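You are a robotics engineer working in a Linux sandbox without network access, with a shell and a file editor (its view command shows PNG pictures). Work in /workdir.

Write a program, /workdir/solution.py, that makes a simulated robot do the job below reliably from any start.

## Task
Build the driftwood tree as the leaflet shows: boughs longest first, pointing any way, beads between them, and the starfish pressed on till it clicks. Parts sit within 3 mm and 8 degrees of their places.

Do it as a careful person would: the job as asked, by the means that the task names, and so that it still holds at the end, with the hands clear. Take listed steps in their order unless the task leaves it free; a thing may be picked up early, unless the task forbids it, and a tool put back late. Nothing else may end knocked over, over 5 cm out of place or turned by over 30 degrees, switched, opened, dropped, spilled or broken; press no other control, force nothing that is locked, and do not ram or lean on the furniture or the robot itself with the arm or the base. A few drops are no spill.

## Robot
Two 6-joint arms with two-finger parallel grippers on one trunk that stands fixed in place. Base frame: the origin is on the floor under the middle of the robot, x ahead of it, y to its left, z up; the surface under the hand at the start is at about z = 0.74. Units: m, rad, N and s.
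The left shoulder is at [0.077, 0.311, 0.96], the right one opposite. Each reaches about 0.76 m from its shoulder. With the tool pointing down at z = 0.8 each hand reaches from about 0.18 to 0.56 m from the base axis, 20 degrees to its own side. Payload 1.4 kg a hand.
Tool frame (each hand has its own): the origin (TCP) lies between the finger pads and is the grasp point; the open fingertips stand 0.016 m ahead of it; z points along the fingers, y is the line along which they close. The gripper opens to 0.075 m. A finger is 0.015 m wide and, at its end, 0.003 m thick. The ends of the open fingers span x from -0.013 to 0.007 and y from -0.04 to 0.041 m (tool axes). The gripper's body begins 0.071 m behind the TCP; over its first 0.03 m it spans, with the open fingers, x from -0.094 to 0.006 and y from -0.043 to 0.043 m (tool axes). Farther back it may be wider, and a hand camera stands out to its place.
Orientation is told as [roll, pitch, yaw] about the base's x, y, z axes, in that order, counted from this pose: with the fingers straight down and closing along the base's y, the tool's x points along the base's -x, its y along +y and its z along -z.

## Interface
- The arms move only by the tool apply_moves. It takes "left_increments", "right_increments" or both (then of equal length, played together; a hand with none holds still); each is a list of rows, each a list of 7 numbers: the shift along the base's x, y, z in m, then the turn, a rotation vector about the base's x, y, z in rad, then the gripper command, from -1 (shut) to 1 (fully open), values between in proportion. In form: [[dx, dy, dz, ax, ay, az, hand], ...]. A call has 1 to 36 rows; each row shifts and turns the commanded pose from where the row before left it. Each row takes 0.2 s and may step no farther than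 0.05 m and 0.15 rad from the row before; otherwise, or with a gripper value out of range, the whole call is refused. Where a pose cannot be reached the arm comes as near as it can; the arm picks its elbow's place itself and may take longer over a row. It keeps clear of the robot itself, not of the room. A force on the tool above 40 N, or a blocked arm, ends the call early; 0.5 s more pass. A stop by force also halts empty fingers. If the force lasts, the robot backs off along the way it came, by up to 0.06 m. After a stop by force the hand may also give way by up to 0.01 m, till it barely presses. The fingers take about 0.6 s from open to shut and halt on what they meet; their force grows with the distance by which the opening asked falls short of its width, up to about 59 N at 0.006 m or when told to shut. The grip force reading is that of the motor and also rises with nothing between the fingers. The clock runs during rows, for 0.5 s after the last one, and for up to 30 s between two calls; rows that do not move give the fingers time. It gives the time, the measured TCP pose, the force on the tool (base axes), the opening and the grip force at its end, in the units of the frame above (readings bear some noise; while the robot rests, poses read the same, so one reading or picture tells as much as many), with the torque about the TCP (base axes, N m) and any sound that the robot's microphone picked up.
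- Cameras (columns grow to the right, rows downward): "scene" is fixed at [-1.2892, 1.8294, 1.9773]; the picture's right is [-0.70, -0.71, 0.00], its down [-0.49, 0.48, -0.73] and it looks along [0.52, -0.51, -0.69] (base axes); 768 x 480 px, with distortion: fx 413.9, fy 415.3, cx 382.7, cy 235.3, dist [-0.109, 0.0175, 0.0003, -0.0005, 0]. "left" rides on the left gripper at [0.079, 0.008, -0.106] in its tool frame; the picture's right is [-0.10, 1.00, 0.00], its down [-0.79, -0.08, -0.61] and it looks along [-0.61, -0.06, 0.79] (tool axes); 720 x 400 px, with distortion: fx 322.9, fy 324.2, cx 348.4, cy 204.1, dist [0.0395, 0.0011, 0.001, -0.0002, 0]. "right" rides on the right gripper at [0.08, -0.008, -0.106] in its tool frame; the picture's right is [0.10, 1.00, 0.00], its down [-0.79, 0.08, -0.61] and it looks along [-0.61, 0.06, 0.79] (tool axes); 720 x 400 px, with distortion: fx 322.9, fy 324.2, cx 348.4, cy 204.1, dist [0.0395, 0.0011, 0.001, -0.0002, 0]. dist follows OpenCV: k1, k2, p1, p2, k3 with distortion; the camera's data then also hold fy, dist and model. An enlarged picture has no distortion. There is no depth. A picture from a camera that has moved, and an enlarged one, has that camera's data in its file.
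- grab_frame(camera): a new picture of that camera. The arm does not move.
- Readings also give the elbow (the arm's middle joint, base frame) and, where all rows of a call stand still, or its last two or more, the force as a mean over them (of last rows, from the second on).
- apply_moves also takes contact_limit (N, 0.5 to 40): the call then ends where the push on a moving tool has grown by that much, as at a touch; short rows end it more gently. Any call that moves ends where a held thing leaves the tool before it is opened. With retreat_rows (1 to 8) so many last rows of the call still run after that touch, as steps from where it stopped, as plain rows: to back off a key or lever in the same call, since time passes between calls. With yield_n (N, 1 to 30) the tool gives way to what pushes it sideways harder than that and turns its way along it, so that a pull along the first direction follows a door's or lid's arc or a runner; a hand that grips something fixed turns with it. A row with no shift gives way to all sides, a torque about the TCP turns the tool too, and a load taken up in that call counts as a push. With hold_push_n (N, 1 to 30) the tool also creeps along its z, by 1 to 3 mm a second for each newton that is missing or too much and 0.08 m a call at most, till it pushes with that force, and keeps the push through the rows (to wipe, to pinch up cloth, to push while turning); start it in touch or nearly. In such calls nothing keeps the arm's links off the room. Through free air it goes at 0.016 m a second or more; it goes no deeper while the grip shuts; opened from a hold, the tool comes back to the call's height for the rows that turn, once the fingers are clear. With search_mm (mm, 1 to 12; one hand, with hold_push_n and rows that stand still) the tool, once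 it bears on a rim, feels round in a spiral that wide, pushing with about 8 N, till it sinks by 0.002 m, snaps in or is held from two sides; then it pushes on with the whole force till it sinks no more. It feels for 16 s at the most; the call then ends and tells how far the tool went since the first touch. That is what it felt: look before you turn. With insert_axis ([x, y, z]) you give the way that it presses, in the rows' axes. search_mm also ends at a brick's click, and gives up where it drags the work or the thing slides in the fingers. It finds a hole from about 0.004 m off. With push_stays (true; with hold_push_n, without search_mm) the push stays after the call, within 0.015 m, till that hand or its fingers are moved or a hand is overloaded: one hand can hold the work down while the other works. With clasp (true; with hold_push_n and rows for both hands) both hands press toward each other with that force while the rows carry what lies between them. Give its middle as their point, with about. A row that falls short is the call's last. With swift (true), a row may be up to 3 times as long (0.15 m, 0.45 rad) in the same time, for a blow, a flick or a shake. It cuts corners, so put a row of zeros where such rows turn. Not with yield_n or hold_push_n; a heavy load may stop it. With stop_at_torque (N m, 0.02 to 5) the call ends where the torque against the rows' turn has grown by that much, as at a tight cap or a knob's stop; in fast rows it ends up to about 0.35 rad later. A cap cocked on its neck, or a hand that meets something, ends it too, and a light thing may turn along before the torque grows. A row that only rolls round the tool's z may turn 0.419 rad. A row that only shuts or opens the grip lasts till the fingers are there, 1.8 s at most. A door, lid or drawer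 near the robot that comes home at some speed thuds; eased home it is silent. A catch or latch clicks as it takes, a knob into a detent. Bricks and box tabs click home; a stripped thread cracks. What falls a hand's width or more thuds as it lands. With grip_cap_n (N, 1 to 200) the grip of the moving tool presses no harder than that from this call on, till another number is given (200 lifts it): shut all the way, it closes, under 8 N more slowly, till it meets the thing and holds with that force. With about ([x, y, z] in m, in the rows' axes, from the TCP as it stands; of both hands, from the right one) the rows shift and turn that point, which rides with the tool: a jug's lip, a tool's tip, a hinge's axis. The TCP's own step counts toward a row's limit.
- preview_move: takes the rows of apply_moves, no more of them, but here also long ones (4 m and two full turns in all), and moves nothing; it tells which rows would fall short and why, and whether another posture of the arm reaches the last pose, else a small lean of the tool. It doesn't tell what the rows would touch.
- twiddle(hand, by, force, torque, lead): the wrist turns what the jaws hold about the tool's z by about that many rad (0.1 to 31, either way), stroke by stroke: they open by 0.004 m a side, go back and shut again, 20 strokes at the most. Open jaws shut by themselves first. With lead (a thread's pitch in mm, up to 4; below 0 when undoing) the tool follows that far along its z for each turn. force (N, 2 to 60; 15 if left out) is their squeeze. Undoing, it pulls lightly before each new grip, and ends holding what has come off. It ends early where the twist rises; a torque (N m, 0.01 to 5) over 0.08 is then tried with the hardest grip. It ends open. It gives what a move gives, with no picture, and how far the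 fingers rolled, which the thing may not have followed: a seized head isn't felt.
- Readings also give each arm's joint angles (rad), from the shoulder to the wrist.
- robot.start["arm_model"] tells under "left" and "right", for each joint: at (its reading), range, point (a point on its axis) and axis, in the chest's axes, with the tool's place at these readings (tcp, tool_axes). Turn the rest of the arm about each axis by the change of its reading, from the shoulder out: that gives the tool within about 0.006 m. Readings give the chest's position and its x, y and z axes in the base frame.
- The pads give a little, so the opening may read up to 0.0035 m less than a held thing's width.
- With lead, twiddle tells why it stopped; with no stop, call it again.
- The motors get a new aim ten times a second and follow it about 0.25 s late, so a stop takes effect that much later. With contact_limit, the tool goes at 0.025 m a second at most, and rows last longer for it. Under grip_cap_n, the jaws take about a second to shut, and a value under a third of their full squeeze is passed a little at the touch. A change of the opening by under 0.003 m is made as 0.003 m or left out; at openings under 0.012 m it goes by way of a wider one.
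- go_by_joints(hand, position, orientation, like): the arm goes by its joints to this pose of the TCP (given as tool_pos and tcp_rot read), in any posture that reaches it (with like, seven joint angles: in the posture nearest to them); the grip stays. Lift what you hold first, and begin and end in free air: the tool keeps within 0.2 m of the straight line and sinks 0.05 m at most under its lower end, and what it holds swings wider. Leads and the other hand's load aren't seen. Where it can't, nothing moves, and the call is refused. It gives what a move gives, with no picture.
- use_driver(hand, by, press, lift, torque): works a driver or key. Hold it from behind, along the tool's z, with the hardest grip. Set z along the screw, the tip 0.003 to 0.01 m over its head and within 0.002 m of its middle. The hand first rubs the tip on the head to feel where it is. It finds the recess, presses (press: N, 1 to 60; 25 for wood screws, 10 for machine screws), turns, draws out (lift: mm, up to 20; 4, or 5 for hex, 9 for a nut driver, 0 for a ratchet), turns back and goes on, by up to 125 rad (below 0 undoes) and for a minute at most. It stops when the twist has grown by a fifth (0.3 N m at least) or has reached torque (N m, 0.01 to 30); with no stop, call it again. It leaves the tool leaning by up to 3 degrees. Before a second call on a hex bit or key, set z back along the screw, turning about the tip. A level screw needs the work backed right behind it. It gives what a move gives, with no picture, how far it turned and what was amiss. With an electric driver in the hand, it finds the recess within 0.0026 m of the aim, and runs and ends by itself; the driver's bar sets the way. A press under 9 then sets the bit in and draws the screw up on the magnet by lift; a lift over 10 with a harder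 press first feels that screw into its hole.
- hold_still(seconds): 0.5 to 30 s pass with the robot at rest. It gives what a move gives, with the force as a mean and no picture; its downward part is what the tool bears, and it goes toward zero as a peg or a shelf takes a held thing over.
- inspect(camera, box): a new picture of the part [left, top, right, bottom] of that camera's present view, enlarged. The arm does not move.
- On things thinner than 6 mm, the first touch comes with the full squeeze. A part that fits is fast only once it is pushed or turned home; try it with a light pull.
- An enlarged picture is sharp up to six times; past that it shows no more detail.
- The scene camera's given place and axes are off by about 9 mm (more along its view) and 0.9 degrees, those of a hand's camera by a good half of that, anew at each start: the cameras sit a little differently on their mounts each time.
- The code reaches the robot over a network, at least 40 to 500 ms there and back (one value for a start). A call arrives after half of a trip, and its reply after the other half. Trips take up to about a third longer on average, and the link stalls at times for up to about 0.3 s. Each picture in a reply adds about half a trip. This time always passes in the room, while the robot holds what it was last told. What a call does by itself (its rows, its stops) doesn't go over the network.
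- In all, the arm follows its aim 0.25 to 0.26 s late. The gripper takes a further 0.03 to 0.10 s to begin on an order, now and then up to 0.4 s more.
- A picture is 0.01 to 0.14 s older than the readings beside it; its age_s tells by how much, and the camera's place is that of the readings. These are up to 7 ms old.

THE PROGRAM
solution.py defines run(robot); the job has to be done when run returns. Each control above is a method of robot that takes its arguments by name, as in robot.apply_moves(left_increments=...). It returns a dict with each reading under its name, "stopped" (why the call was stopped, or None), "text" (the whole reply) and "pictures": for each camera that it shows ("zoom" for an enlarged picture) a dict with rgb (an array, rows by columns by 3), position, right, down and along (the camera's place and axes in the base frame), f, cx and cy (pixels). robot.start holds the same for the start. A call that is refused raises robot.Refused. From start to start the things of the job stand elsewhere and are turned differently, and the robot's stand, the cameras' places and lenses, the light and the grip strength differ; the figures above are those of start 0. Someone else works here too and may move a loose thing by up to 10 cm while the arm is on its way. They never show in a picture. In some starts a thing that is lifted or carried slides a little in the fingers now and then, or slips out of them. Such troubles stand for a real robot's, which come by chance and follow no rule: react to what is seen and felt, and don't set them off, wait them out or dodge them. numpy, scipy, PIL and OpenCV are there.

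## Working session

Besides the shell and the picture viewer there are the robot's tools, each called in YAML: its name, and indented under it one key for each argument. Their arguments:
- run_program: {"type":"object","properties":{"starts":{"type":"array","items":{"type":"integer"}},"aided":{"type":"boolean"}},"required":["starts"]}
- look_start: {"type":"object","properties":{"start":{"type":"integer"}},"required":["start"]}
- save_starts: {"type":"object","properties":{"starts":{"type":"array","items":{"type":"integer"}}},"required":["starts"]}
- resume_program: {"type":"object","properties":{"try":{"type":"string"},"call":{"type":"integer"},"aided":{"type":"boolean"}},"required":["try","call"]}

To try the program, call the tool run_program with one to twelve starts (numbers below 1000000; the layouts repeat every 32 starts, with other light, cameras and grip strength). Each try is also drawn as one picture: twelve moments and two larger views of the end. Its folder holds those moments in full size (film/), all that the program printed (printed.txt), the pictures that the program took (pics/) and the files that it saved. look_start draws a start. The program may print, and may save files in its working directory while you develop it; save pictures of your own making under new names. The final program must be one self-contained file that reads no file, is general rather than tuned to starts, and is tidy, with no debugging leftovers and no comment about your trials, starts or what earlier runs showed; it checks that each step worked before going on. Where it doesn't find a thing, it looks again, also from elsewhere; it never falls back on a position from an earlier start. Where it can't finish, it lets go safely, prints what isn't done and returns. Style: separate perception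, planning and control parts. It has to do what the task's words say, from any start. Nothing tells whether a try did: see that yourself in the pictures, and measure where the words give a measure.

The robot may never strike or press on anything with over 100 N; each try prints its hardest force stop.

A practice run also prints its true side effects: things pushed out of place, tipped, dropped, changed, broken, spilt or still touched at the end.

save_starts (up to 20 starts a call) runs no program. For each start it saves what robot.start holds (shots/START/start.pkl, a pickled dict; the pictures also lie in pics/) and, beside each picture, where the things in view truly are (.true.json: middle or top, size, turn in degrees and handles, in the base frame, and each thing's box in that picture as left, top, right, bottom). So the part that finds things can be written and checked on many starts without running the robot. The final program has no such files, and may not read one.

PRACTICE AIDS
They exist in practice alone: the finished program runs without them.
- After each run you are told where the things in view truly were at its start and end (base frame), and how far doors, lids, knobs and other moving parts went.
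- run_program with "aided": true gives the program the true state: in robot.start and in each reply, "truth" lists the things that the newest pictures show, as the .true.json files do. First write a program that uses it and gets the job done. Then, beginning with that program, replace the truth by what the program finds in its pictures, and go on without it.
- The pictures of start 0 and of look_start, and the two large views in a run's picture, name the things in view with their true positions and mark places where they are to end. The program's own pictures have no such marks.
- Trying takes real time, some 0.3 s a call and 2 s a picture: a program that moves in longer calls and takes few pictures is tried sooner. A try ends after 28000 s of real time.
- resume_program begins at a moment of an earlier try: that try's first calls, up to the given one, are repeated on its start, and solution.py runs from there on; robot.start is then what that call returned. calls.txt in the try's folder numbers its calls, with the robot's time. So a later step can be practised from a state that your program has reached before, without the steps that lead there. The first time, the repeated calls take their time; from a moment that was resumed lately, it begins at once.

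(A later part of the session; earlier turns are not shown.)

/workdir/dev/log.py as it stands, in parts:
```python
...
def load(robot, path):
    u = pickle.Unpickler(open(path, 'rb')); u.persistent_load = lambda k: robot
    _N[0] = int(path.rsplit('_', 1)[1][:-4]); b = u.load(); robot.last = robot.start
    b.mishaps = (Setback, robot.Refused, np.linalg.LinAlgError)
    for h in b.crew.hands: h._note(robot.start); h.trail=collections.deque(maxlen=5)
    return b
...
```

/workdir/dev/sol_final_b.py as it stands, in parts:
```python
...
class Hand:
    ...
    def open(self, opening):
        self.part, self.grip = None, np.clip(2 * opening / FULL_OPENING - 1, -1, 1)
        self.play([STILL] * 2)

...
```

```bash
cd /workdir; cat src/h_scout.py; cat dev/mont.py; head -5 runs/058_start26/calls.txt; ls runs/058_start26/pics | head -8
```

```text
# ======================================================================================
# Looking about
# ======================================================================================

def outward(hand):
    return 1 if hand.side == "left" else -1


def ahead_of(hand, place):
    return bearing(place - hand.arm.shoulder)


class Scout:
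    """Takes the hands' cameras to where they show what has to be known, and keeps the bench up to date."""

    def __init__(self, crew):
        self.crew, self.bench = crew, crew.bench

    def survey(self):
        """Looks over the table with both hands, and learns the arms' errors from what they see."""
        bench, calibration = self.bench, Calibration(self.crew.arms)
        for hand in self.crew.hands if bench.tip is not None else ():
            self.crew.park(hand)
        for hand in self.crew.hands:
            views = self._overview(hand)
            calibration.fit_mount(hand.arm, views)
            for view in views:
                calibration.add(view)
        stone = find_stone(list(calibration.marks))
        if stone is None:
            raise Setback("the stand is not to be seen")
        bench.put_stand(stone)
        for hand in self.crew.hands:
            self._survey_side(hand, calibration)
        calibration.fit(calibration.arms, ((0.014, 0.06), (0.006, 0.0)))
        self._place_rod(calibration.rod_tips)
        star = find_star([view for view in calibration.marks if view.f < 1000], STAR_GLIMPSED)
        bench.parts = [] if star is None else [Part("star", star, floor_under(star))]
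        for view, marks in sorted(calibration.marks.items(), key=lambda item: -item[0].f):
            bench.note(view, marks)
        for part in bench.parts[star is not None:]:
            part.find_floor()
        bench.parts = [part for part in bench.parts if part.kind == "star" or len(part.marks) > 1 and part.floor <= BOARD_Z]

    @staticmethod
    def _overview(hand):
        sense, views = outward(hand), []
        for x, y, z, heading, pitch in ((0.25, 0.33, 1.02, 22, 6), (0.25, 0.22, 1.02, 0, 4), (0.28, 0.25, 1.05, -28, 14),
                                        (0.31, 0.3, 1.05, -4, 24), (0.27, 0.38, 1.03, 5, 12)):
            goal = Pose(np.array([x, sense * y, z]), tool_axes(sense * heading * DEG, pitch * DEG))
            hand.follow(joint_way(hand.arm, hand.pose, goal), pace=BRISK)
            views.append(hand.look())
        return views

    def _survey_side(self, hand, calibration):
        sense, bench = outward(hand), self.bench
        places = [mark.place() for marks in calibration.marks.values() for mark in marks]
        own, opposite = (np.median([place for place in places if way * (place - bench.tip)[1] > 0]
                                   or [np.array([bench.tip[0], bench.tip[1] + way * 0.22, BOARD_Z])], 0) for way in (sense, -sense))
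        for x, y, heading, elevation, distance in ((-0.05, 0, 0, 70, 0.29), (0.03, 0.04, -25, 52, 0.27), (0.06, 0, 0, 50, 0.24),
                                                   (0.03, -0.03, 28, 50, 0.27), (-0.02, 0, 0, 30, 0.22), (-0.07, -0.1, -35, 50, 0.27)):
            target = own + [x, sense * y, 0]
            calibration.add(self.crew.look_at(hand, target, [0.12, 0.16, 0.005], sense * heading * DEG, elevation * DEG, distance))
        calibration.fit([hand.arm], ((0.014, 0.06), (0.008, 0.02)))
        stone = find_stone([view for view in calibration.marks if view.arm is hand.arm])
        if stone is not None:
            bench.put_stand(stone)
        target = opposite + [-0.03, sense * 0.04, 0]
        for elevation, distance in ((52, 0.27), (32, 0.22)):
            calibration.add(self.crew.look_at(hand, target, [0.11, 0.13, 0.005], ahead_of(hand, target), elevation * DEG, distance))
        calibration.rod_tips += self._rod_tip_marks(hand)
        calibration.fit([hand.arm], ((0.01, 0.03), (0.008, 0.0)))
        self.crew.park(hand)

    # ---- loose parts ----

    def sight(self, part, view):
        """Updates a part from a close view, and tells whether that shows it."""
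        if view is not None and part.kind == "star":
            return part.refit(view)
        return view is not None and part in self.bench.note(view, find_marks(view, part.pose.p, (0.14, 0.14)))

    def look_down_on(self, hand, part, heading, elevation=58 * DEG):
        half = part.length / 2 + 0.03 if part.kind == "bough" else 0.06
        return self.crew.look_at(hand, part.pose.p, [half, half, 0.005], heading, elevation, 0.2)

    def examine(self, part):
        """Looks at a part from several sides till its place is certain, and forgets it if it is not there."""
        for hand in self.crew.nearest_first(part.pose.p):
            views = (self.look_down_on(hand, part, ahead_of(hand, part.pose.p) + swing * DEG, elevation * DEG)
                     for swing, elevation in ((0, 58), (-30, 36), (30, 36), (-65, 40), (65, 40)))
            (self._place_star if part.kind == "star" else self._place_hole)(part, filter(None, views))
            if part.certain:
                return
        self.bench.parts.remove(part)

    @staticmethod
    def _place_star(part, views):
        pose = find_star(list(itertools.islice(views, 3)), STAR_SHOWN, part.pose.p, (0.07, 0.07))
        part.certain = pose is not None
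        if part.certain:
            part.pose, part.floor = pose, floor_under(pose)

    def _place_hole(self, part, views):
        part.marks = []
        for count, view in enumerate(views, 1):
            self.sight(part, view)
            part.find_floor()
            if count >= 3 and part.certain or count >= 2 and not part.marks:
                return

    def search(self, hint, found):
        """Looks over the table from `hint` outward till `found` tells that it is enough."""
        grid = [WORK_MIDDLE + [x, y, 0] for x in (-0.15, 0.0, 0.15) for y in np.arange(-3, 4) * 0.17]
        spots = [np.array([*hint[:2], BOARD_Z])] + sorted(grid, key=lambda spot: np.linalg.norm((spot - hint)[:2]))
        tours = [(index + 4 * rank, spot, rank) for index, spot in enumerate(spots) for rank in (0, 1, 2)]
        for _, spot, rank in sorted(tours, key=lambda tour: tour[0]):
            hands = self.crew.nearest_first(spot)
            hand = hands[-1] if rank == 1 and np.linalg.norm((spot - hands[-1].arm.shoulder)[:2]) < 0.68 else hands[0]
            heading = ahead_of(hand, spot) + outward(hand) * (0, -20, 35)[rank] * DEG
            view = self.crew.look_at(hand, spot, [0.13, 0.15, 0.005], heading, (62, 50, 45)[rank] * DEG, 0.26)
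            if view is None:
                continue
            shown = self.bench.note(view, find_marks(view, spot, (0.2, 0.22)))
            star = find_star([view], STAR_GLIMPSED, spot, (0.2, 0.22)) if self.bench.next_kind == "star" else None
            if star is not None:
                shown.append(Part("star", star, floor_under(star)))
                self.bench.parts.append(shown[-1])
            for part in shown:
                if not part.certain:
                    self.examine(part)
            if found():
                return True
        return False

    # ---- the rod ----

    def _rod_tip_marks(self, hand):
        tip, marks = self.bench.tip, []
        for swing, elevation in ((-45, 22), (-30, -22), (25, -22)):
            view = self.crew.look_at(hand, tip, [0.045] * 3, ahead_of(hand, tip) + outward(hand) * swing * DEG, elevation * DEG, 0.24)
            pixel = view and find_rod_tip(view, tip, 0.035, self.bench.bare_shaft)
            if pixel is not None:
                marks.append(Mark(view, pixel, "rod"))
        return marks

    def _place_rod(self, marks):
        tip = agreed_rod_tip(marks)
        'L' in globals() and L('rod', tip, [round(mark.miss(tip) * 1e3, 1) for mark in marks if tip is not None])  # DEV
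        if tip is None:
            raise Setback("the rod is not to be seen")
        self.bench.put_stand(tip)
        self.bench.tip_certain = True

    def locate_rod(self):
        """Finds the stand anew, for it may have been moved."""
        views, place = [], self.bench.rod(STONE_Z)
        for hand in self.crew.hands:
            views.append(self.crew.look_at(hand, place, [0.2, 0.22, 0.005], ahead_of(hand, place), 55 * DEG, 0.38))
            self.crew.park(hand)
        stone = find_stone(list(filter(None, views))) if any(views) else None
        if stone is not None and np.linalg.norm((stone - place)[:2]) > 0.025:
            self.bench.put_stand(stone)
        self._place_rod([mark for hand in self.crew.hands for mark in self._rod_tip_marks(hand)])

    def star_on_rod(self, hand, star):
        """Tells whether a view shows the starfish on the rod, and then refines its pose."""
        view = self.crew.look_at(hand, star.pose.p, [0.05] * 3, ahead_of(hand, star.pose.p), -20 * DEG, 0.22)
        pose = view and find_upright_star(view, star.pose)
        star.pose = pose or star.pose
        return pose is not None

    def stack_reaches(self, hand, expected, tolerance):
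        """Whether the parts on the rod are seen to reach up to this height."""
        tip = self.bench.tip
        low = min(expected + 0.008, tip[2] - ROD_CONE - 0.008)
        high = min(expected + 0.04, tip[2] - ROD_CONE)
        grain = bearing([part for part in self.bench.tree if part.kind == "bough"][-1].pose.R[:, 0])
        ways = [(eye, ahead_of(eye, tip) + swing * DEG) for eye in (hand, hand.other) for swing in (0, 25, -25, 45, -45)]
        votes = []
        for eye, heading in sorted(ways, key=lambda way: abs(np.sin(way[1] - grain)) < 0.55):
            view = self.crew.look_at(eye, self.bench.rod(expected + 0.005), [0.025, 0.025, 0.035], heading, 28 * DEG, 0.22)
            sight = view and RodSight(view, tip, low, high, 0.012)
            if sight and sight.found:
                top = sight.foot(expected - 0.028)
                L('stack', len(self.bench.tree), round((top - expected) * 1e3, 1)); tr()  # DEV
                votes.append(top > expected - tolerance)
                if votes in ([True], [False, False]) or len(votes) == 3:
                    break
        return bool(votes) and votes[-1]

    @staticmethod
    def gauge_lean(hand):
        """Learns from a hand's own camera how the starfish has turned in its fingers."""
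        guess = hand.pose @ hand.held
        pose, score = StarFit([hand.look(corners(guess.p, [0.042] * 3))]).near(guess)
        L('  lean %.2f' % score, turn_between(guess.R, pose.R) @ guess.R / DEG, pose.R[2, :2] / DEG); tr()  # DEV
        if score > STAR_SHOWN:
            hand.held = Pose.placing(UP * SOCKET_MOUTH, hand.mouth, hand.pose.R.T @ pose.R)

    def _gauge(self, hand):
        """What the other hand sees, from below, of the rod's tip and of the hole over it: directions,
        with how far along them the hole is from where it is thought to be. None unless both show."""
        tip, watcher = self.bench.tip, hand.other
        way = hand.pose @ hand.mouth - tip
        view = watcher.look(np.vstack([corners(tip, [0.025] * 3), corners(hand.pose @ hand.held.p, [hand.part.height] * 3)]))
        tip_pixel = find_rod_tip(view, tip, 0.02, self.bench.bare_shaft)
        if tip_pixel is None:
            return None
        seen_tip = view.on_plane(tip_pixel, tip, view.rays(tip_pixel))
        pixel = find_slanted_hole(view, seen_tip + way, 0.016)
        if pixel is None:
            return None
        right = unit(np.cross(view.rays(pixel), UP))
        measures = [(axis, axis @ (view.camera.p - seen_tip - way)) for axis in (right, 0.6 * np.cross(right, view.rays(pixel)))]
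        _V[-1]['dots']=[(pixel,(0,0,255)),(tip_pixel,(255,0,0))]; L('  gauge',watcher.side,'hd %.0f'%(bearing(view.rays(pixel))/DEG),'tip off',((seen_tip-tip)*1e3).round(1),'way',(way*1e3).round(1),'m %.1f %.1f'%(measures[0][1]*1e3,measures[1][1]*1e3/.6))  # DEV
        return measures

    def gauge(self, hand):
        """Learns from two sides where the hole of the part that hovers over the rod is."""
        watcher, sightings = hand.other, []
        posts = watch_posts(watcher.arm, self.bench.tip, self.bench.blocks(rod_margin=0.02) + hand.shape.blocks(hand.pose, 0.05))
        posts = sorted(posts, key=lambda post: abs(abs(wrap(facing(post) - facing(hand.pose))) - 85 * DEG))[:8]
        posts.sort(key=facing)
        if posts and np.linalg.norm(posts[-1].p - watcher.pose.p) < np.linalg.norm(posts[0].p - watcher.pose.p):
            posts.reverse()
        for index in (0, -1, 1, -2, 2, -3, 3, -4)[:len(posts)]:
            if np.linalg.norm(posts[index].p - watcher.pose.p) > 0.02 and not self.crew.reach(watcher, posts[index]):
                continue
            sighting = self._gauge(hand)
            if sighting is None:
                continue
            for earlier in sightings:
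                error = solve_offset(earlier + sighting)
                if error is not None:
                    hand.held = hand.held.shifted(error @ hand.pose.R)
                    return
            sightings.append(sighting)
        self.bench.tip_certain = False
        raise Setback(f"the {hand.part.kind}'s hole and the rod are not to be seen together")
import sys,cv2,numpy as np
def mont(ims,cols,out,scale=1.0):
    ims=[cv2.imread(i) if isinstance(i,str) else i for i in ims]
    h=max(i.shape[0] for i in ims); w=max(i.shape[1] for i in ims); rows=-(-len(ims)//cols)
    o=np.zeros((rows*h,cols*w,3),np.uint8)
    for k,i in enumerate(ims): o[k//cols*h:k//cols*h+i.shape[0],k%cols*w:k%cols*w+i.shape[1]]=i if i.ndim==3 else i[...,None]
    if scale!=1: o=cv2.resize(o,None,fx=scale,fy=scale,interpolation=cv2.INTER_AREA)
    cv2.imwrite(out,o)
if __name__=='__main__': mont(sys.argv[3:],int(sys.argv[1]),'/workdir/pics/a.png',float(sys.argv[2]))
1 3.3 s apply_moves
2 3.5 s inspect
3 6.8 s apply_moves
4 7.1 s inspect
5 10.6 s apply_moves
000_left.json
000_left.png
000_right.json
000_right.png
000_scene.json
000_scene.png
002_zoom.json
002_zoom.png
```

```bash
cd /workdir; cat src/d_bench.py src/f_moves.py
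```

```text
# ======================================================================================
# Perception: what lies where
# ======================================================================================

def floor_under(star):
    """The height of what a starfish with this pose lies on; the higher one where it lies across a board's edge."""
    socket = star @ np.array([SOCKET_RADIUS * level(angle) + UP * (SOCKET_SHOULDER - 0.002) for angle in np.arange(12) * 30 * DEG])
    arms = star @ np.insert(star_outline(0)[0], 0, 0, 1)
    height = max(socket[:, 2].min(), arms[:, 2].min() - STAR_THICKNESS / 2)
    return TABLE_Z if height < TABLE_Z + 0.0035 else BOARD_Z if height < BOARD_Z + 0.005 else height


@dataclass(eq=False)
class Part:
    """A loose part. For a bead or a bough, its frame has its origin at the top of the hole, and x along the bough."""
    kind: str
    pose: Pose
    floor: float = BOARD_Z
    length: float = 0.03
    certain: bool = False  # whether it has been seen well enough to know what it lies on
    marks: list = field(default_factory=list)
    reaches: list = field(default_factory=list)
    votes: collections.Counter = field(default_factory=collections.Counter)  # for its kind
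    rests: list = field(default_factory=list)  # the poses in which it has been laid down
    failures: list = field(default_factory=list)  # arms, and poses of their tools, with which it could not be moved

    @property
    def height(self):
        """From its origin down to where it bears on the part below it."""
        return -SOCKET_MOUTH if self.kind == "star" else height_of(self.kind)

    def is_shown_by(self, mark):
        return self.kind != "star" and mark.miss(self.pose.p) < (0.018 if mark.kind == self.kind else 0.008)

    def add(self, mark):
        self.marks = self.marks[-11:] + [mark]
        self.votes.update([mark.kind] if mark.kind else [])
        self.kind = self.votes.most_common(1)[0][0]
        self.locate()

    def find_floor(self):
        """Tells from where its marks cross what the part lies on, if they cross at a good angle."""
        slopes = np.array([ray[:2] / ray[2] for mark in self.marks for ray in [mark.view.rays(mark.pixel)]]).reshape(-1, 2)
        self.certain = any(mark.kind == self.kind for mark in self.marks) and np.linalg.norm(slopes[:, None] - slopes, axis=2).max() > 0.8
        if self.certain:
            self.floor = crossing(self.marks)[2] - self.height
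            self.floor = TABLE_Z if self.floor < (TABLE_Z + BOARD_Z) / 2 else BOARD_Z if self.floor < BOARD_Z + 0.0045 else self.floor
            self.locate()

    def locate(self):
        """Sets the part where its marks meet the height of its top."""
        place = crossing(self.marks, self.floor + self.height)
        heading = bearing(self.pose.R[:, 0])
        if self.kind == "bough":
            heading += wrap(bough_heading([mark.view for mark in self.marks], place) - heading, np.pi)
        self.pose = Pose(place, turn(UP * heading))

    def refit(self, view):
        """Tells whether a close view shows the starfish where it was, and then refines its pose."""
        seen, score = StarFit([view]).settle(self.pose)
        miss = np.linalg.norm(np.cross(unit(seen.p - view.camera.p), self.pose.p - view.camera.p))
        L('  refit %.2f miss %.1f' % (score, miss * 1e3))  # DEV
        if score < STAR_SHOWN or miss > 0.005:
            return False
        self.pose = self.pose.shifted(view.on_plane(view.project(seen @ STAR_GRIP), self.pose @ STAR_GRIP) - self.pose @ STAR_GRIP)
        return True

    def balls(self):
        if self.kind == "star":
            arms = [row_of_balls(np.zeros(3), 0.03 * np.array([0, np.sin(angle), np.cos(angle)]), 0.006, 0.01)
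                    for angle in np.arange(5) * 72 * DEG]
            return np.vstack(arms + [[0, 0, (SOCKET_MOUTH + SOCKET_SHOULDER) / 2, 0.014]])
        half = self.length / 2 - 0.012 if self.kind == "bough" else 0.0
        return row_of_balls([-half, 0, -self.height / 2], [half, 0, -self.height / 2], 0.013, 0.015)

    def blocks(self):
        if self.kind == "star":
            return [block(place, place, ball[3], 0, place[2] + ball[3] - 0.002)
                    for ball in self.balls() for place in [self.pose @ ball[:3]]]
        half, radius = (self.length / 2 - 0.014, 0.016) if self.kind == "bough" else (0.0, BEAD_RADIUS)
        return [block(self.pose @ [-half, 0, 0], self.pose @ [half, 0, 0], radius, self.pose.p[2] - self.height, self.pose.p[2])]


class Bench:
    """The stand, the parts on its rod, and the loose parts."""

    def __init__(self):
        self.tip = None  # of the rod
        self.tip_certain = False
        self.tree = []
        self.parts = []
        self.vacated = []  # where boughs have lain, and their headings

    def rod(self, height):
        return np.array([*self.tip[:2], height])

    def put_stand(self, place):
        self.tip = np.array([*place[:2], ROD_TOP])
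        for part in self.tree:
            part.pose = Pose(self.rod(part.pose.p[2]), part.pose.R)

    @property
    def seat(self):
        """The height on which the next part comes to rest."""
        return STONE_Z + sum(part.height for part in self.tree)

    @property
    def bare_shaft(self):
        """How much of the rod under its cone can be counted on to show."""
        return np.clip(ROD_TOP - self.seat - 0.02, 0.004, 0.022)

    @property
    def next_kind(self):
        return ORDER[len(self.tree)]

    def blocks(self, without=(), rod_margin=0.0):
        leaflet = self.tip[0] + 0.3
        fixed = [*shrunk(TRUNK, 0.008),
                 block(self.tip, self.tip, 2.0, 0, TABLE_Z - 0.003),
                 block(self.tip, self.tip, STONE_RADIUS, 0, STONE_Z),
                 block(self.tip, self.tip, ROD_RADIUS + rod_margin, 0, self.tip[2] + rod_margin),
                 block([leaflet, -1], [leaflet, 1], 0.1, 0, 0.79),
                 block([leaflet, -1], [leaflet, 1], 0.08, 0, 0.95)]
        return fixed + [each for part in self.parts + self.tree if part not in without for each in part.blocks()]

    def _misleading(self, mark):
        """Whether this mark lies on the stand or on the starfish."""
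        places = [np.linspace(self.rod(STONE_Z - 0.005), self.rod(self.seat + 0.005), 40)]
        places += [part.pose @ part.balls()[:, :3] for part in self.parts if part.kind == "star"]
        return mark.miss(np.vstack(places)).min() < 0.012

    def note(self, view, marks):
        """Takes in what a view shows, and gives the parts that it shows."""
        shown = []
        for mark in sorted(marks, key=lambda mark: mark.kind is None):
            known = [part for part in self.parts if part not in shown and part.is_shown_by(mark)]
            part = min(known, key=lambda each: mark.miss(each.pose.p), default=None)
            if part is None and mark.kind and not self._misleading(mark):
                part = Part(mark.kind, Pose(mark.place(), np.eye(3)))
                self.parts.append(part)
            if part is not None:
                part.add(mark)
                shown.append(part)
        beads = [part.pose.p for part in self.parts if part.kind in BEAD_COLOURS]
        for part in shown:
            if part.kind == "bough" and view.grain(part.pose.p) < 0.002:
                part.reaches += bough_reaches(view, part.pose.p, bearing(part.pose.R[:, 0]), beads)
        return shown

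    def sort_boughs(self):
        """Gives each bough the length, of those that are still wanted, that suits its measured reaches."""
        boughs = [part for part in self.parts if part.kind == "bough" and part.reaches]
        lengths = np.array(BOUGH_LENGTHS[sum(part.kind == "bough" for part in self.tree):])
        misfits = np.array([(np.minimum(abs(2 * np.array(part.reaches)[:, None] - lengths), 0.018) - 0.012).sum(0)
                            for part in boughs]).reshape(len(boughs), len(lengths))
        for part in boughs:
            part.length = 2 * np.median(part.reaches)
        pairs = {lengths[j]: boughs[i] for i, j in zip(*optimize.linear_sum_assignment(np.minimum(misfits, 0))) if misfits[i, j] < 0}
        for length, part in pairs.items():
            part.length = length
        return pairs

    def wanted(self):
        """The loose parts that will do as the next one."""
        if self.next_kind == "bough":
            return [part for length, part in self.sort_boughs().items() if length == BOUGH_LENGTHS[len(self.tree) // 2]]
        return [part for part in self.parts if part.kind == self.next_kind]


# ======================================================================================
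# Planning: grasps, and ways down the rod
# ======================================================================================

APPROACH = 0.06  # how far above its grasp a hand takes its last look
FLOOR_GAP = 0.0018
HOVER = 0.011  # the gap between a part and the rod's tip while they are lined up
ENTRY = 0.018  # how far a part goes down from the tip to be safely on the rod
STAR_SEAT = 0.015  # how deep the rod goes into the socket before it is pressed
STAR_SLOPE = 14 * DEG  # the steepest line along which the fingers close on the starfish, for the lower one must clear the table
STRADDLE = 0.026  # the opening with which the fingers pass on both sides of the starfish's top arm


@dataclass
class Plan:
    part: Part
    arm: Arm
    grasp: Pose  # the tool's pose in the part's frame
    goal: Pose  # the part's pose on the rod or, if it has to be laid down first, on the table
    on_rod: bool


def approach_opening(part):
    return 0.062 if part.kind == "star" else 0.044


def star_grasp(part, pitch, sense=1):
    """The fingers close on the ends of the two lower arms. With sense 1 the socket is on the camera's side."""
    axes = turn([0, pitch * sense, 0]) @ np.array([[0, 0, -1], [0, -sense, 0], [-sense, 0, 0.0]])
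    slope = np.arcsin(part.pose.R[2] @ axes[:, 1])
    axes = axes @ turn([slope - np.clip(slope, -STAR_SLOPE, STAR_SLOPE), 0, 0])
    grasp = Pose.placing(np.array([-0.002, 0, FINGERTIP[2] - 0.009]), STAR_GRIP, axes)
    tips = (part.pose @ grasp) @ np.array([[x, y, FINGERTIP[2]] for x in (-0.006, 0.006) for y in (-0.028, 0.028)])
    return grasp.shifted(-axes[:, 2] * max(part.floor + FLOOR_GAP / 3 - tips[:, 2].min(), 0))


def star_arm_grasp(part, spin, pitch):
    """The fingers come from the end of the starfish's top arm, or of the one that is `spin` from it, and close on it."""
    place = part.pose @ (turn([spin, 0, 0]) @ UP * 0.0245)
    place[2] = part.floor + FLOOR_GAP / 2 + FINGERTIP[0] * np.sin(pitch)
    return part.pose.inverse() @ Pose.placing(FINGERTIP * [0, 0, 1], place, tool_axes(bearing(part.pose.p - place), pitch))


def edge_grasp(part, heading, offset, pitch, roll=0.0):
    """The fingertips stand on both sides of a bead or a bough, `offset` short of its hole."""
    height = FLOOR_GAP + abs(np.sin(roll)) * (approach_opening(part) - 0.008) / 2
    return Pose.placing(FINGERTIP, -level(heading) * offset + UP * (height - part.height), tool_axes(heading, pitch, roll))


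def square_grasps(part, arm):
    """The tool's poses in the part's frame with which it can be put on the rod, each with a cost."""
    if part.kind == "star":
        return [(abs(pitch + 4) / 15, star_grasp(part, pitch * DEG)) for pitch in (0, -8, -16, 8, 16, 24)]
    if part.kind == "bough":
        ways = [(offset / 0.025, heading, offset) for heading in (0, np.pi)
                for offset in (0.004, 0.02, 0.032, 0.043, 0.054, 0.064) if offset < part.length / 2 - 0.017]
    else:
        ahead = bearing(part.pose.p - arm.shoulder) - bearing(part.pose.R[:, 0])
        ways = [(abs(swing) / 30, ahead + swing * DEG, 0.001) for swing in range(-75, 76, 15)]
    return [(cost + abs(pitch - 37) / 8, edge_grasp(part, heading, offset, pitch * DEG))
            for cost, heading, offset in ways for pitch in (37, 41, 32, 26, 18, 8)]


def firm_grasps(part, arm):
    """Those, and the starfish taken at a slant or the other way round, which only serves to lay it down elsewhere."""
    ways = [(pitch, -1) for pitch in (0, -12, 12, -24, 24)] + [(36, 1), (48, 1)] if part.kind == "star" else []
    return square_grasps(part, arm) + [(3 + abs(pitch) / 15, star_grasp(part, pitch * DEG, sense)) for pitch, sense in ways]


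def all_grasps(part, arm):
    """Those, and makeshift ones for parts that cannot be taken in any other way."""
    more = []
    if part.kind == "star":
        more = [star_arm_grasp(part, spin * DEG, pitch * DEG) for pitch in (20, 0, 37) for spin in (72, -72, 0)]
    elif part.kind == "bough":
        offsets = np.clip([0, 1, -1] * np.array(part.length / 2 - 0.012), -0.03, 0.064)
        more = [edge_grasp(part, heading, offset, pitch * DEG, roll * DEG)
                for offset in offsets for pitch in (32, 18, 0) for heading in (0, np.pi) for roll in (0, 12, -12)]
    return firm_grasps(part, arm) + [(8 + rank / 100, grasp) for rank, grasp in enumerate(more)]


def is_free(shape, pose, blocks, margin=0.006):
    return (shape.arm.slack(pose) > 3 * DEG and clearance(shape.at(pose, shape.body), blocks) > margin
            and clearance(shape.at(pose, shape.fingers), blocks) > -0.0005 and shape.clears_trunk(pose))


def facing(tool):
    """The heading along which a hand looks."""
    return bearing(np.cross(tool.R[:, 1], UP))


def before_grasp(tool):
    return tool.shifted(UP * APPROACH - level(facing(tool)) * 0.015)


def can_reach(arm, part, pose, grasp, blocks):
    """Whether the hand can come down on this grasp of a part that lies at `pose`, and has not failed there twice."""
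    shape, tool = Shape(arm, approach_opening(part) + 0.002), pose @ grasp
    failures = sum(by is arm and tool.is_near(failed, 0.012, 12 * DEG) for by, failed in part.failures)
    return failures < 2 and all(is_free(shape, each, blocks) for each in (tool, before_grasp(tool), tool.shifted(UP * 0.025)))


def free_fall(arm, part, grasp, goal, bench, blocks):
    """How far above its seat a part has to be let go, because the gripper's body comes down on the rod."""
    shape = Shape(arm, 2 * BEAD_RADIUS + 0.012)
    start = bench.tip[2] + 2 * HOVER + part.height - goal.p[2]
    lowest = np.inf
    for rise in np.linspace(start, 0, int(start / 0.006) + 2):
        if not is_free(shape, (goal @ grasp).shifted(UP * rise), blocks, 0.008):
            break
        lowest = rise
    return lowest


def righted(arm, axes, held, mouth, bench):
    """Tool axes near these with which a part that is `held` so goes on the rod as upright as the arm can manage."""
    lean = np.cross(axes @ held.R[:, 2], UP)
    for share in (1.0, 0.7, 0.4) if np.linalg.norm(lean) > 2.5 * DEG else ():
        tool = Pose.placing(mouth, bench.tip, turn(lean * share) @ axes)
        if all(is_free(Shape(arm, 0.04), tool.shifted(UP * rise), bench.blocks(), 0.004) for rise in (HOVER, -ENTRY)):
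            return tool.R
    return axes


def grasp_options(arms, part, bench, grasps):
    """The arms and grasps that might take a part, the easiest first."""
    options = []
    for arm in arms:
        stretch = sum(np.linalg.norm((place - arm.shoulder)[:2]) for place in (part.pose.p, bench.tip))
        if np.linalg.norm((part.pose.p - arm.shoulder)[:2]) < 0.76:
            options += [(stretch / 0.1 + cost, arm, grasp) for cost, grasp in grasps(part, arm)]
    return [option[1:] for option in sorted(options, key=lambda option: option[0])]


def takers(arms, part, bench, blocks, grasps=all_grasps):
    return ((arm, grasp) for arm, grasp in grasp_options(arms, part, bench, grasps) if can_reach(arm, part, part.pose, grasp, blocks))


def seats(arm, part, grasp, bench):
    """The part's poses on the rod, the easiest first."""
    height = bench.tip[2] - STAR_SEAT if part.kind == "star" else bench.seat + 0.003
    ahead = bearing(bench.tip - arm.shoulder) - facing(grasp)
    return [Pose(bench.rod(height + part.height), turn(UP * (ahead + swing * DEG))) for swing in (0, -12, 12, -24, 24, -36, 36)]


def can_watch(arms, arm, tool, bench):
    """Whether the other hand can look from enough sides at what this one holds over the rod."""
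    blocks = bench.blocks(rod_margin=0.02) + Shape(arm, 0.03).blocks(tool, 0.05)
    return len(watch_posts(arms[1 - arms.index(arm)], bench.tip, blocks)) >= 6


def plan_mounting(arms, part, bench, blocks):
    """A plan by which one hand takes the part as it lies and leaves it on the rod."""
    fall = max(bench.tip[2] - 0.08 - bench.seat, 0) if part.kind in BEAD_COLOURS else 0.0
    leans = (0.0, 4 * DEG) if part.kind == "star" else (0.0,)  # the starfish may have to be righted
    for arm, grasp in takers(arms, part, bench, blocks, square_grasps):
        for goal in seats(arm, part, grasp, bench):
            hover = Pose(bench.tip + UP * (HOVER + part.height), goal.R) @ grasp
            is_clear = all(free_fall(arm, part, grasp, Pose(goal.p, goal.R @ turn([0, lean, 0])), bench, blocks) <= fall for lean in leans)
            if is_clear and can_watch(arms, arm, hover, bench):
                return Plan(part, arm, grasp, goal, True)
    return None


def strays(part):
    """The part as it might lie if it is not quite where it is thought to be."""
    roll = 5 * DEG if part.kind == "star" else 0.0
    return [replace(part, pose=Pose(part.pose.p + [0.005 * sense, 0, 0],
                                    turn(UP * 8 * DEG * sense) @ part.pose.R @ turn(UP * roll * sense)))
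            for sense in (1, -1)]


def resting_places(part, bench, blocks):
    """The part as it would lie at free places, new to it, on the bare table before the stand or where a bough has lain.
    Those that may be close to the edge of a board come last."""
    turns = [0.0] if part.kind in BEAD_COLOURS else np.array([0, -1, 1, -2, 2, -3, 3, -4, 4, -5, 5, 6]) * 30 * DEG
    spots = [(np.array([bench.tip[0] - back, bench.tip[1] + aside, TABLE_Z]), heading, True)
             for heading in turns for back in (0.155, 0.19) for aside in (-0.07, -0.14, 0.0, 0.07, -0.21, 0.14)]
    spots += [(place, heading + flip, False) for place, heading in bench.vacated for flip in (0, np.pi) if part.kind != "star"]
    raised = [each + [0, 0, 0, 0, 0, 0, 0.03 * (each[6] > TABLE_Z)] for each in blocks]
    roomy, tight = [], []
    for place, heading, bare in spots:
        pose = (lying_star(place + UP * 0.008, heading, 14 * DEG) if part.kind == "star"
                else Pose(place + UP * part.height, turn(UP * heading)))
        laid = Part(part.kind, pose, place[2], part.length)
        balls = laid.balls()
        balls = np.column_stack([(pose @ balls[:, :3])[:, :2], np.full(len(balls), BOARD_Z + 0.03), balls[:, 3]])
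        fingers = [pose @ (STAR_GRIP + [0, y, 0]) for y in (-0.036, 0.036) if part.kind == "star"]
        back, aside = (bench.tip - np.vstack([balls[:, :3], *fingers]))[:, :2].T
        room = np.maximum(back - 0.125, 0.08 - abs(aside)).min() if bare else np.inf
        on_table = room > 0 and (back.max() < 0.235 or not bare)
        is_new = not any(pose.is_near(rest, 0.025, 25 * DEG) for rest in part.rests)
        if on_table and is_new and clearance(balls, raised) > 0.018:
            (roomy if room > 0.018 else tight).append(laid)
    return roomy + tight


def plan_relay(arms, part, bench, blocks, planned=(), grasps=all_grasps):
    """A plan by which a hand lays the part down so that it can then be taken to the rod, also past the `planned` blocks."""
    places = resting_places(part, bench, blocks)

    @functools.cache
    def serves(laid):
        return all(plan_mounting(arms, stray, bench, blocks + list(planned)) for stray in strays(laid))

    for arm, grasp in itertools.islice(takers(arms, part, bench, blocks, grasps), 24):
        for laid in places:
            swing = bearing(laid.pose.R[:, 1]) - bearing(part.pose.R[:, 1])
            goal = Pose(np.append(laid.pose.p[:2], part.pose.p[2] - part.floor + laid.floor), turn(UP * swing) @ part.pose.R)
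            if can_reach(arm, part, goal.shifted(UP * 0.002), grasp, blocks) and serves(laid):
                return Plan(part, arm, grasp, goal, False)
    return None


def plan_star_rescue(arms, bench, plan):
    """A plan that takes the starfish aside if the given one, for a bough, would make it harder to take."""
    bough = replace(plan.part, pose=plan.goal).blocks()
    blocks = bench.blocks(without=bench.parts) + list(shrunk(bough, -0.005))
    stars = [part for part in bench.parts if part.kind == "star" and len(part.rests) < 3]
    for star, grasps in itertools.product(stars, (firm_grasps, all_grasps)):
        if all(any(takers(arms, stray, bench, blocks, grasps)) for stray in ([star] if star.rests else strays(star))):
            break
        rescue = plan_relay(arms, star, bench, bench.blocks([star]), shrunk(bough, -0.015), grasps)
        if rescue:
            return rescue
    return None


def plan_clearing(arms, part, bench):
    """A plan that takes aside another part, which keeps the hands from this one."""
    others = sorted((other for other in bench.parts if other is not part), key=lambda other: np.linalg.norm(other.pose.p - part.pose.p))
    for count, other in enumerate(others[:4], 1):
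        if any(takers(arms, part, bench, bench.blocks([part, *others[:count]]))):
            return plan_relay(arms, other, bench, bench.blocks([other]))
    return None


def plan_next(arms, bench):
    """What to do next so as to get the next part on the rod; None if there is no way."""
    wanted = bench.wanted()
    for planner, part in itertools.product((plan_mounting, plan_relay), wanted):
        plan = planner(arms, part, bench, bench.blocks([part]))
        if plan:
            return plan.on_rod and part.kind == "bough" and plan_star_rescue(arms, bench, plan) or plan
    return next(filter(None, (plan_clearing(arms, part, bench) for part in wanted)), None)


def plan_press(arms, star, blocks):
    """An arm, and the pose of its tool in which the fingers lie on the shoulders of the starfish on the rod."""
    for arm in sorted(arms, key=lambda arm: abs(wrap(bearing(star.pose.R[:, 0]) - bearing(star.pose.p - arm.shoulder), np.pi))):
        ahead = bearing(star.pose.p - arm.shoulder)
        heading = ahead + np.clip(wrap(bearing(star.pose.R[:, 0]) - ahead, np.pi), -36 * DEG, 36 * DEG)
        tool = Pose.placing(np.array([FINGERTIP[0], 0, -0.015]), star.pose.p + UP * STAR_SHOULDER, tool_axes(heading, 90 * DEG))
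        if all(is_free(Shape(arm, STRADDLE), pose, blocks) for pose in (tool, before_press(tool))):
            return arm, tool
    raise Setback("no hand can reach the starfish to press it")


def before_press(tool):
    return tool.shifted(UP * 0.012 - tool.R[:, 2] * 0.07)
```

```bash
cd /workdir; cat src/b_wstar.py; cat > dev/lst.py <<'E'
import sys,json,glob,numpy as np
run=sys.argv[1]; lo=int(sys.argv[2]); hi=int(sys.argv[3])
for f in sorted(glob.glob(f'runs/{run}/pics/*.json'),key=lambda f:int(f.split('/')[-1].split('_')[0])):
    n=int(f.split('/')[-1].split('_')[0])
    if lo<=n<=hi:
        d=json.load(open(f)); p=np.array(d['position']); a=np.array(d['along']); t=(0.75-p[2])/a[2]
        print(f.split('/')[-1][:-5], p.round(2), (p+a*t).round(3)[:2] if t>0 else '-', round(d['f']))
E
cat runs/058_start26/pics/002_zoom.json | head -40
```

```text
STAR_SHOWN = 0.48  # the least score of a fit that is to be trusted
STAR_GLIMPSED = 0.41  # and of one that is worth a closer look
STAR_FARTHEST = 0.62  # beyond this lies the leaflet with its drawings


def star_outline(count):
    """Points along the star's ten edges and on its tips, in the plane (y, z), with their outward normals."""
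    points, normals = [], []
    for angle in np.arange(5) * 72 * DEG:
        out, across = np.array([np.sin(angle), np.cos(angle)]), np.array([np.cos(angle), -np.sin(angle)])
        for sense in (1, -1):
            notch = STAR_NOTCH * (out * np.cos(36 * DEG) + sense * across * np.sin(36 * DEG))
            end = out * (STAR_RADIUS - 0.003) + sense * across * STAR_TIP_WIDTH / 2
            along = unit(end - notch)
            points += [notch + (end - notch) * share for share in (np.arange(count) + 0.7) / count]
            normals += [sense * np.array([along[1], -along[0]])] * count
        points.append(out * STAR_RADIUS)
        normals.append(out)
    return np.array(points), np.array(normals)


def star_hints(view, centre, half):
    """Places and turns at which the edges in this view run like those of a lying star, the likeliest first."""
    sheet = Sheet.flat(view, np.array([*centre[:2], BOARD_Z + 0.006]), half, 0.001)
    tones = blurred(sheet.tones, 1.0)
    doubled = sum((along + 1j * across) ** 2 for along, across in map(np.gradient, (tones.mean(2), tones[..., 0] - tones[..., 2])))
    doubled = (doubled / (abs(doubled) + 0.012 ** 2) * sheet.well_seen(0.003))
    facing = [cv2.dilate(blurred((doubled * np.exp(-2j * angle)).real.clip(0).astype(np.float32) ** 3, 1.0), np.ones((4, 4)))[::2, ::2]
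              for angle in np.arange(20) * 9 * DEG]
    points, normals = (values[:, 0] + 1j * values[:, 1] for values in star_outline(3))
    scores = []
    for spin in np.exp(1j * np.arange(8) * 9 * DEG):
        scores.append(np.mean([np.roll(facing[round(np.angle(normal) / (9 * DEG)) % 20],
                                       (-round(point.real / 0.002), -round(point.imag / 0.002)), (0, 1))
                               for point, normal in zip(points * spin, normals * spin)], 0))
    best = blurred(np.max(scores, 0), 0.7)
    best -= 0.6 * cv2.blur(np.mean(facing, 0), (30, 30))
    found = np.argwhere((best == ndimage.maximum_filter(best, 21)) & (best > 0.2))
    hints = [(best[i, j], sheet.place(2 * i, 2 * j), np.pi / 2 + 9 * DEG * np.argmax([score[i, j] for score in scores])) for i, j in found]
    return sorted(hints, key=lambda hint: -hint[0])


def lying_star(place, heading, dip=8 * DEG):
    """The pose of a star that lies with its top pointing along `heading`."""
    top = level(heading) * np.cos(dip) - UP * np.sin(dip)
    across = level(heading - np.pi / 2)
    return Pose(place, np.column_stack([np.cross(across, top), across, top]))


class StarFit:
    """Judges poses of the starfish by how well its edges fall on edges in some views."""

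    def __init__(self, views):
        self.views = views
        self.images = [np.dstack([blurred(view.tones(), 0.6), ~view.covered(view.own_hand())]).astype(np.float32) for view in views]
        points, normals = star_outline(5)
        bare = (abs(points[:, 0]) > SOCKET_RADIUS + 0.002) | (points[:, 1] > -0.008)
        self.points, self.normals = np.insert(points[bare], 0, 0, 1), np.insert(normals[bare], 0, 0, 1)

    def _edges(self, eye):
        """The edges seen from `eye`, all in the star's frame: points, the normals across them, and weights."""
        far, near = np.outer(STAR_EDGES, [1, 0, 0])[::1 if eye[0] > 0 else -1]
        wall = self.normals @ unit(eye) > 0.15
        toward = unit(eye * [1, 1, 0])
        aside = np.cross(UP, toward)
        flanks = [(sense * aside * SOCKET_RADIUS + UP * z, sense * aside) for sense in (1, -1)
                  for z in np.linspace(SOCKET_MOUTH + 0.002, SOCKET_SHOULDER - 0.006, 5)]
        ring = [toward * np.cos(angle) + aside * np.sin(angle) for angle in np.arange(-5, 6) * 15 * DEG]
        if eye[2] < SOCKET_MOUTH - 0.1 * np.linalg.norm(eye):
            mouth = [(-ray * (SOCKET_RADIUS - 0.0007) + UP * SOCKET_MOUTH, -ray - UP) for ray in ring]
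            mouth += [(sense * ray * ROD_RADIUS + UP * SOCKET_MOUTH, ray) for ray in ring[1::2] for sense in (1, -1)]
        else:
            mouth = [(ray * (SOCKET_RADIUS - 0.0007) + UP * SOCKET_MOUTH, ray - UP) for ray in ring]
        socket = np.array(flanks + mouth)
        points = np.vstack([self.points + near, (self.points + far)[wall], socket[:, 0]])
        normals = np.vstack([self.normals, self.normals[wall], unit(socket[:, 1])])
        return points, normals, np.r_[np.where(wall, 0.6, 1), np.full(wall.sum(), 0.6), np.ones(len(socket))]

    def scores(self, pose, changes, spread):
        """For each change (a shift, then a turn) of `pose`: the share of the edges that show within `spread`."""
        axes = Rotation.from_rotvec(changes[:, 3:]).as_matrix() @ pose.R
        total, weight = 0.0, 0.0
        for view, image in zip(self.views, self.images):
            points, normals, weights = self._edges(pose.local(view.camera.p))
            sides = np.vstack([points - normals * spread, points + normals * spread])
            pixels = view.project(sides @ axes.transpose(0, 2, 1) + (pose.p + changes[:, None, :3])).astype(np.float32)
            inner, outer = np.split(cv2.remap(image, pixels, None, cv2.INTER_LINEAR), 2, axis=1)
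            step, seen = (inner - outer)[..., :3], np.minimum(inner[..., 3], outer[..., 3]) > 0.99
            contrast = np.hypot(step.mean(2), step[..., 0] - step[..., 2])
            total = total + np.where(seen, contrast / (contrast + 0.12), 0.3) @ weights
            weight += weights.sum()
        return total / weight

    def refine(self, pose, shift, angle, spreads):
        """The best pose about `shift` and `angle` from this one, by ever closer random trials, and its score."""
        random, covariance = np.random.default_rng(0), np.diag(np.repeat([shift, angle], 3) ** 2)
        for spread in spreads:
            changes = random.multivariate_normal(np.zeros(6), covariance, 250)
            best = changes[np.argsort(-self.scores(pose, changes, spread))[:25]]
            mean = best.mean(0)
            pose, covariance = Pose(pose.p + mean[:3], turn(mean[3:]) @ pose.R), 0.3 * covariance + 0.7 * best.T @ best / len(best)
        return pose, self.scores(pose, np.zeros((1, 6)), 0.0008)[0]

    def settle(self, pose):
        return self.refine(pose, 0.002, 5 * DEG, np.geomspace(0.0015, 0.0005, 14))

    def near(self, guess):
        return self.settle(self.refine(guess, 0.003, 7 * DEG, np.geomspace(0.0025, 0.001, 10))[0])

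    def from_hint(self, place, heading):
        """Tries the socket in each of the five notches."""
        first = [self.refine(lying_star(place, heading + k * 72 * DEG), 0.003, 10 * DEG, np.geomspace(0.0025, 0.001, 10))
                 for k in range(5)]
        pose = max(first, key=lambda fit: fit[1])[0]
        turned = [Pose(pose.p, pose.R @ turn([k * 72 * DEG, 0, 0])) for k in range(5)]
        return max(map(self.settle, turned), key=lambda fit: fit[1])


def find_star(views, least, centre=WORK_MIDDLE, half=WORK_HALF):
    """The pose of the starfish where it lies, or None."""
    hints = sorted((hint for view in views for hint in star_hints(view, centre, half)[:2]), key=lambda hint: -hint[0])
    tried, best = [], None
    for score, place, heading in hints:
        if score > 0.27 and place[0] < STAR_FARTHEST and len(tried) < 3 and all(np.linalg.norm(place - other) > 0.02 for other in tried):
            tried.append(place)
            clear = [view for view in views if Sheet.flat(view, place, (0.04, 0.04), 0.005).seen.mean() > 0.85]
            pose, fit = StarFit(sorted(clear, key=lambda view: view.grain(place))[:3]).from_hint(place, heading) if clear else (None, 0)
            if fit > STAR_SHOWN:
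                return pose
            if fit > least:
                best, least = pose, fit
    return best


def find_upright_star(view, guess):
    """The pose of the starfish on the rod, sought near the pose `guess`; or None."""
    fit = StarFit([view])
    pose, score = max((fit.near(Pose(guess.p, turn(UP * swing * DEG) @ guess.R)) for swing in (0, -30, 30)), key=lambda result: result[1])
    'L' in globals() and L('  upright %.2f' % score, (pose.p - guess.p) * 1e3, pose.R[2, 2], bearing(pose.R[:, 0]) / DEG)  # DEV
    if score < STAR_SHOWN or pose.R[2, 2] < np.cos(15 * DEG):
        return None
    return Pose(view.on_plane(view.project(pose.p), guess.p, unit((pose.p - view.camera.p) * [1, 1, 0])), turn(UP * bearing(pose.R[:, 0])))
{"position": [0.1647, 0.3035, 1.1161], "right": [-0.2807, 0.9598, 0.0084], "down": [0.6976, 0.198, 0.6886], "along": [0.6592, 0.1991, -0.7252], "f": 327.8, "cx": 350.1, "cy": 203.5, "age_s": 0.046}
```

```bash
cd /workdir; python dev/lst.py 058_start26 0 130 | head -80; python dev/mont.py 3 0.6 $(ls runs/058_start26/pics/0{0,1,2,3,4,5,6}*_zoom.png | sed -n '6,10p;22,28p')
```

```text
000_left [0.19 0.45 1.07] [0.445 0.429] 323
000_scene [-1.74  1.42  1.71] [-0.449  0.819] 490
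000_right [ 0.22 -0.16  1.07] [ 0.469 -0.138] 323
002_zoom [0.16 0.3  1.12] [0.497 0.404] 328
005_zoom [0.16 0.23 1.12] [0.495 0.198] 328
007_zoom [0.19 0.3  1.13] [0.605 0.047] 328
010_zoom [0.2  0.32 1.11] [0.877 0.217] 328
012_zoom [0.17 0.38 1.12] [0.61  0.386] 328
015_zoom [ 0.17 -0.3   1.12] [ 0.502 -0.407] 328
017_zoom [ 0.16 -0.23  1.12] [ 0.489 -0.202] 328
020_zoom [ 0.19 -0.31  1.13] [ 0.605 -0.044] 328
022_zoom [ 0.2  -0.32  1.11] [ 0.88  -0.218] 328
025_zoom [ 0.17 -0.38  1.12] [ 0.609 -0.389] 328
028_zoom [0.34 0.34 1.04] [0.553 0.319] 477
030_zoom [0.37 0.46 0.98] [0.641 0.304] 458
033_zoom [0.39 0.34 0.95] [0.704 0.32 ] 338
035_zoom [0.37 0.23 0.97] [0.666 0.355] 420
038_zoom [0.28 0.34 0.87] [0.793 0.313] 338
040_zoom [0.28 0.35 0.97] [0.537 0.138] 474
043_zoom [ 0.33 -0.    0.99] [ 0.524 -0.275] 559
045_zoom [0.31 0.01 0.88] [ 0.59  -0.349] 454
048_zoom [0.42 0.31 1.08] [ 1.161 -2.218] 724
050_zoom [0.38 0.28 0.88] - 669
053_zoom [0.27 0.09 0.89] - 714
057_zoom [ 0.32 -0.18  1.03] [ 0.52  -0.163] 474
060_zoom [ 0.35 -0.29  0.96] [ 0.609 -0.145] 449
062_zoom [ 0.38 -0.19  0.94] [ 0.668 -0.163] 338
065_zoom [ 0.35 -0.08  0.96] [ 0.63  -0.201] 417
067_zoom [ 0.26 -0.18  0.87] [ 0.765 -0.155] 338
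070_zoom [ 0.26 -0.18  0.96] [0.511 0.024] 472
073_zoom [0.33 0.09 0.94] [0.726 0.742] 689
075_zoom [0.36 0.13 0.87] [0.956 1.077] 510
078_zoom [ 0.49 -0.13  1.05] - 736
080_zoom [ 0.44 -0.12  0.91] - 670
083_zoom [0.29 0.03 0.91] - 721
088_zoom [0.44 0.28 0.93] [0.636 0.253] 668
090_zoom [0.41 0.37 0.87] [0.653 0.187] 716
092_zoom [0.4  0.19 0.87] [0.735 0.342] 790
097_zoom [0.32 0.14 0.91] [1.2   0.763] 1243
100_zoom [0.34 0.17 0.84] - 1087
102_zoom [0.28 0.18 0.87] [2.297 1.079] 1389
106_zoom [ 0.42 -0.26  0.92] [ 0.637 -0.228] 338
108_zoom [ 0.33 -0.27  0.86] [ 0.838 -0.206] 1286
122_zoom [0.48 0.39 0.88] - 1369
125_zoom [0.25 0.16 0.87] - 1391
128_zoom [0.25 0.16 0.87] - 1558
130_zoom [0.48 0.39 0.88] - 1566
```

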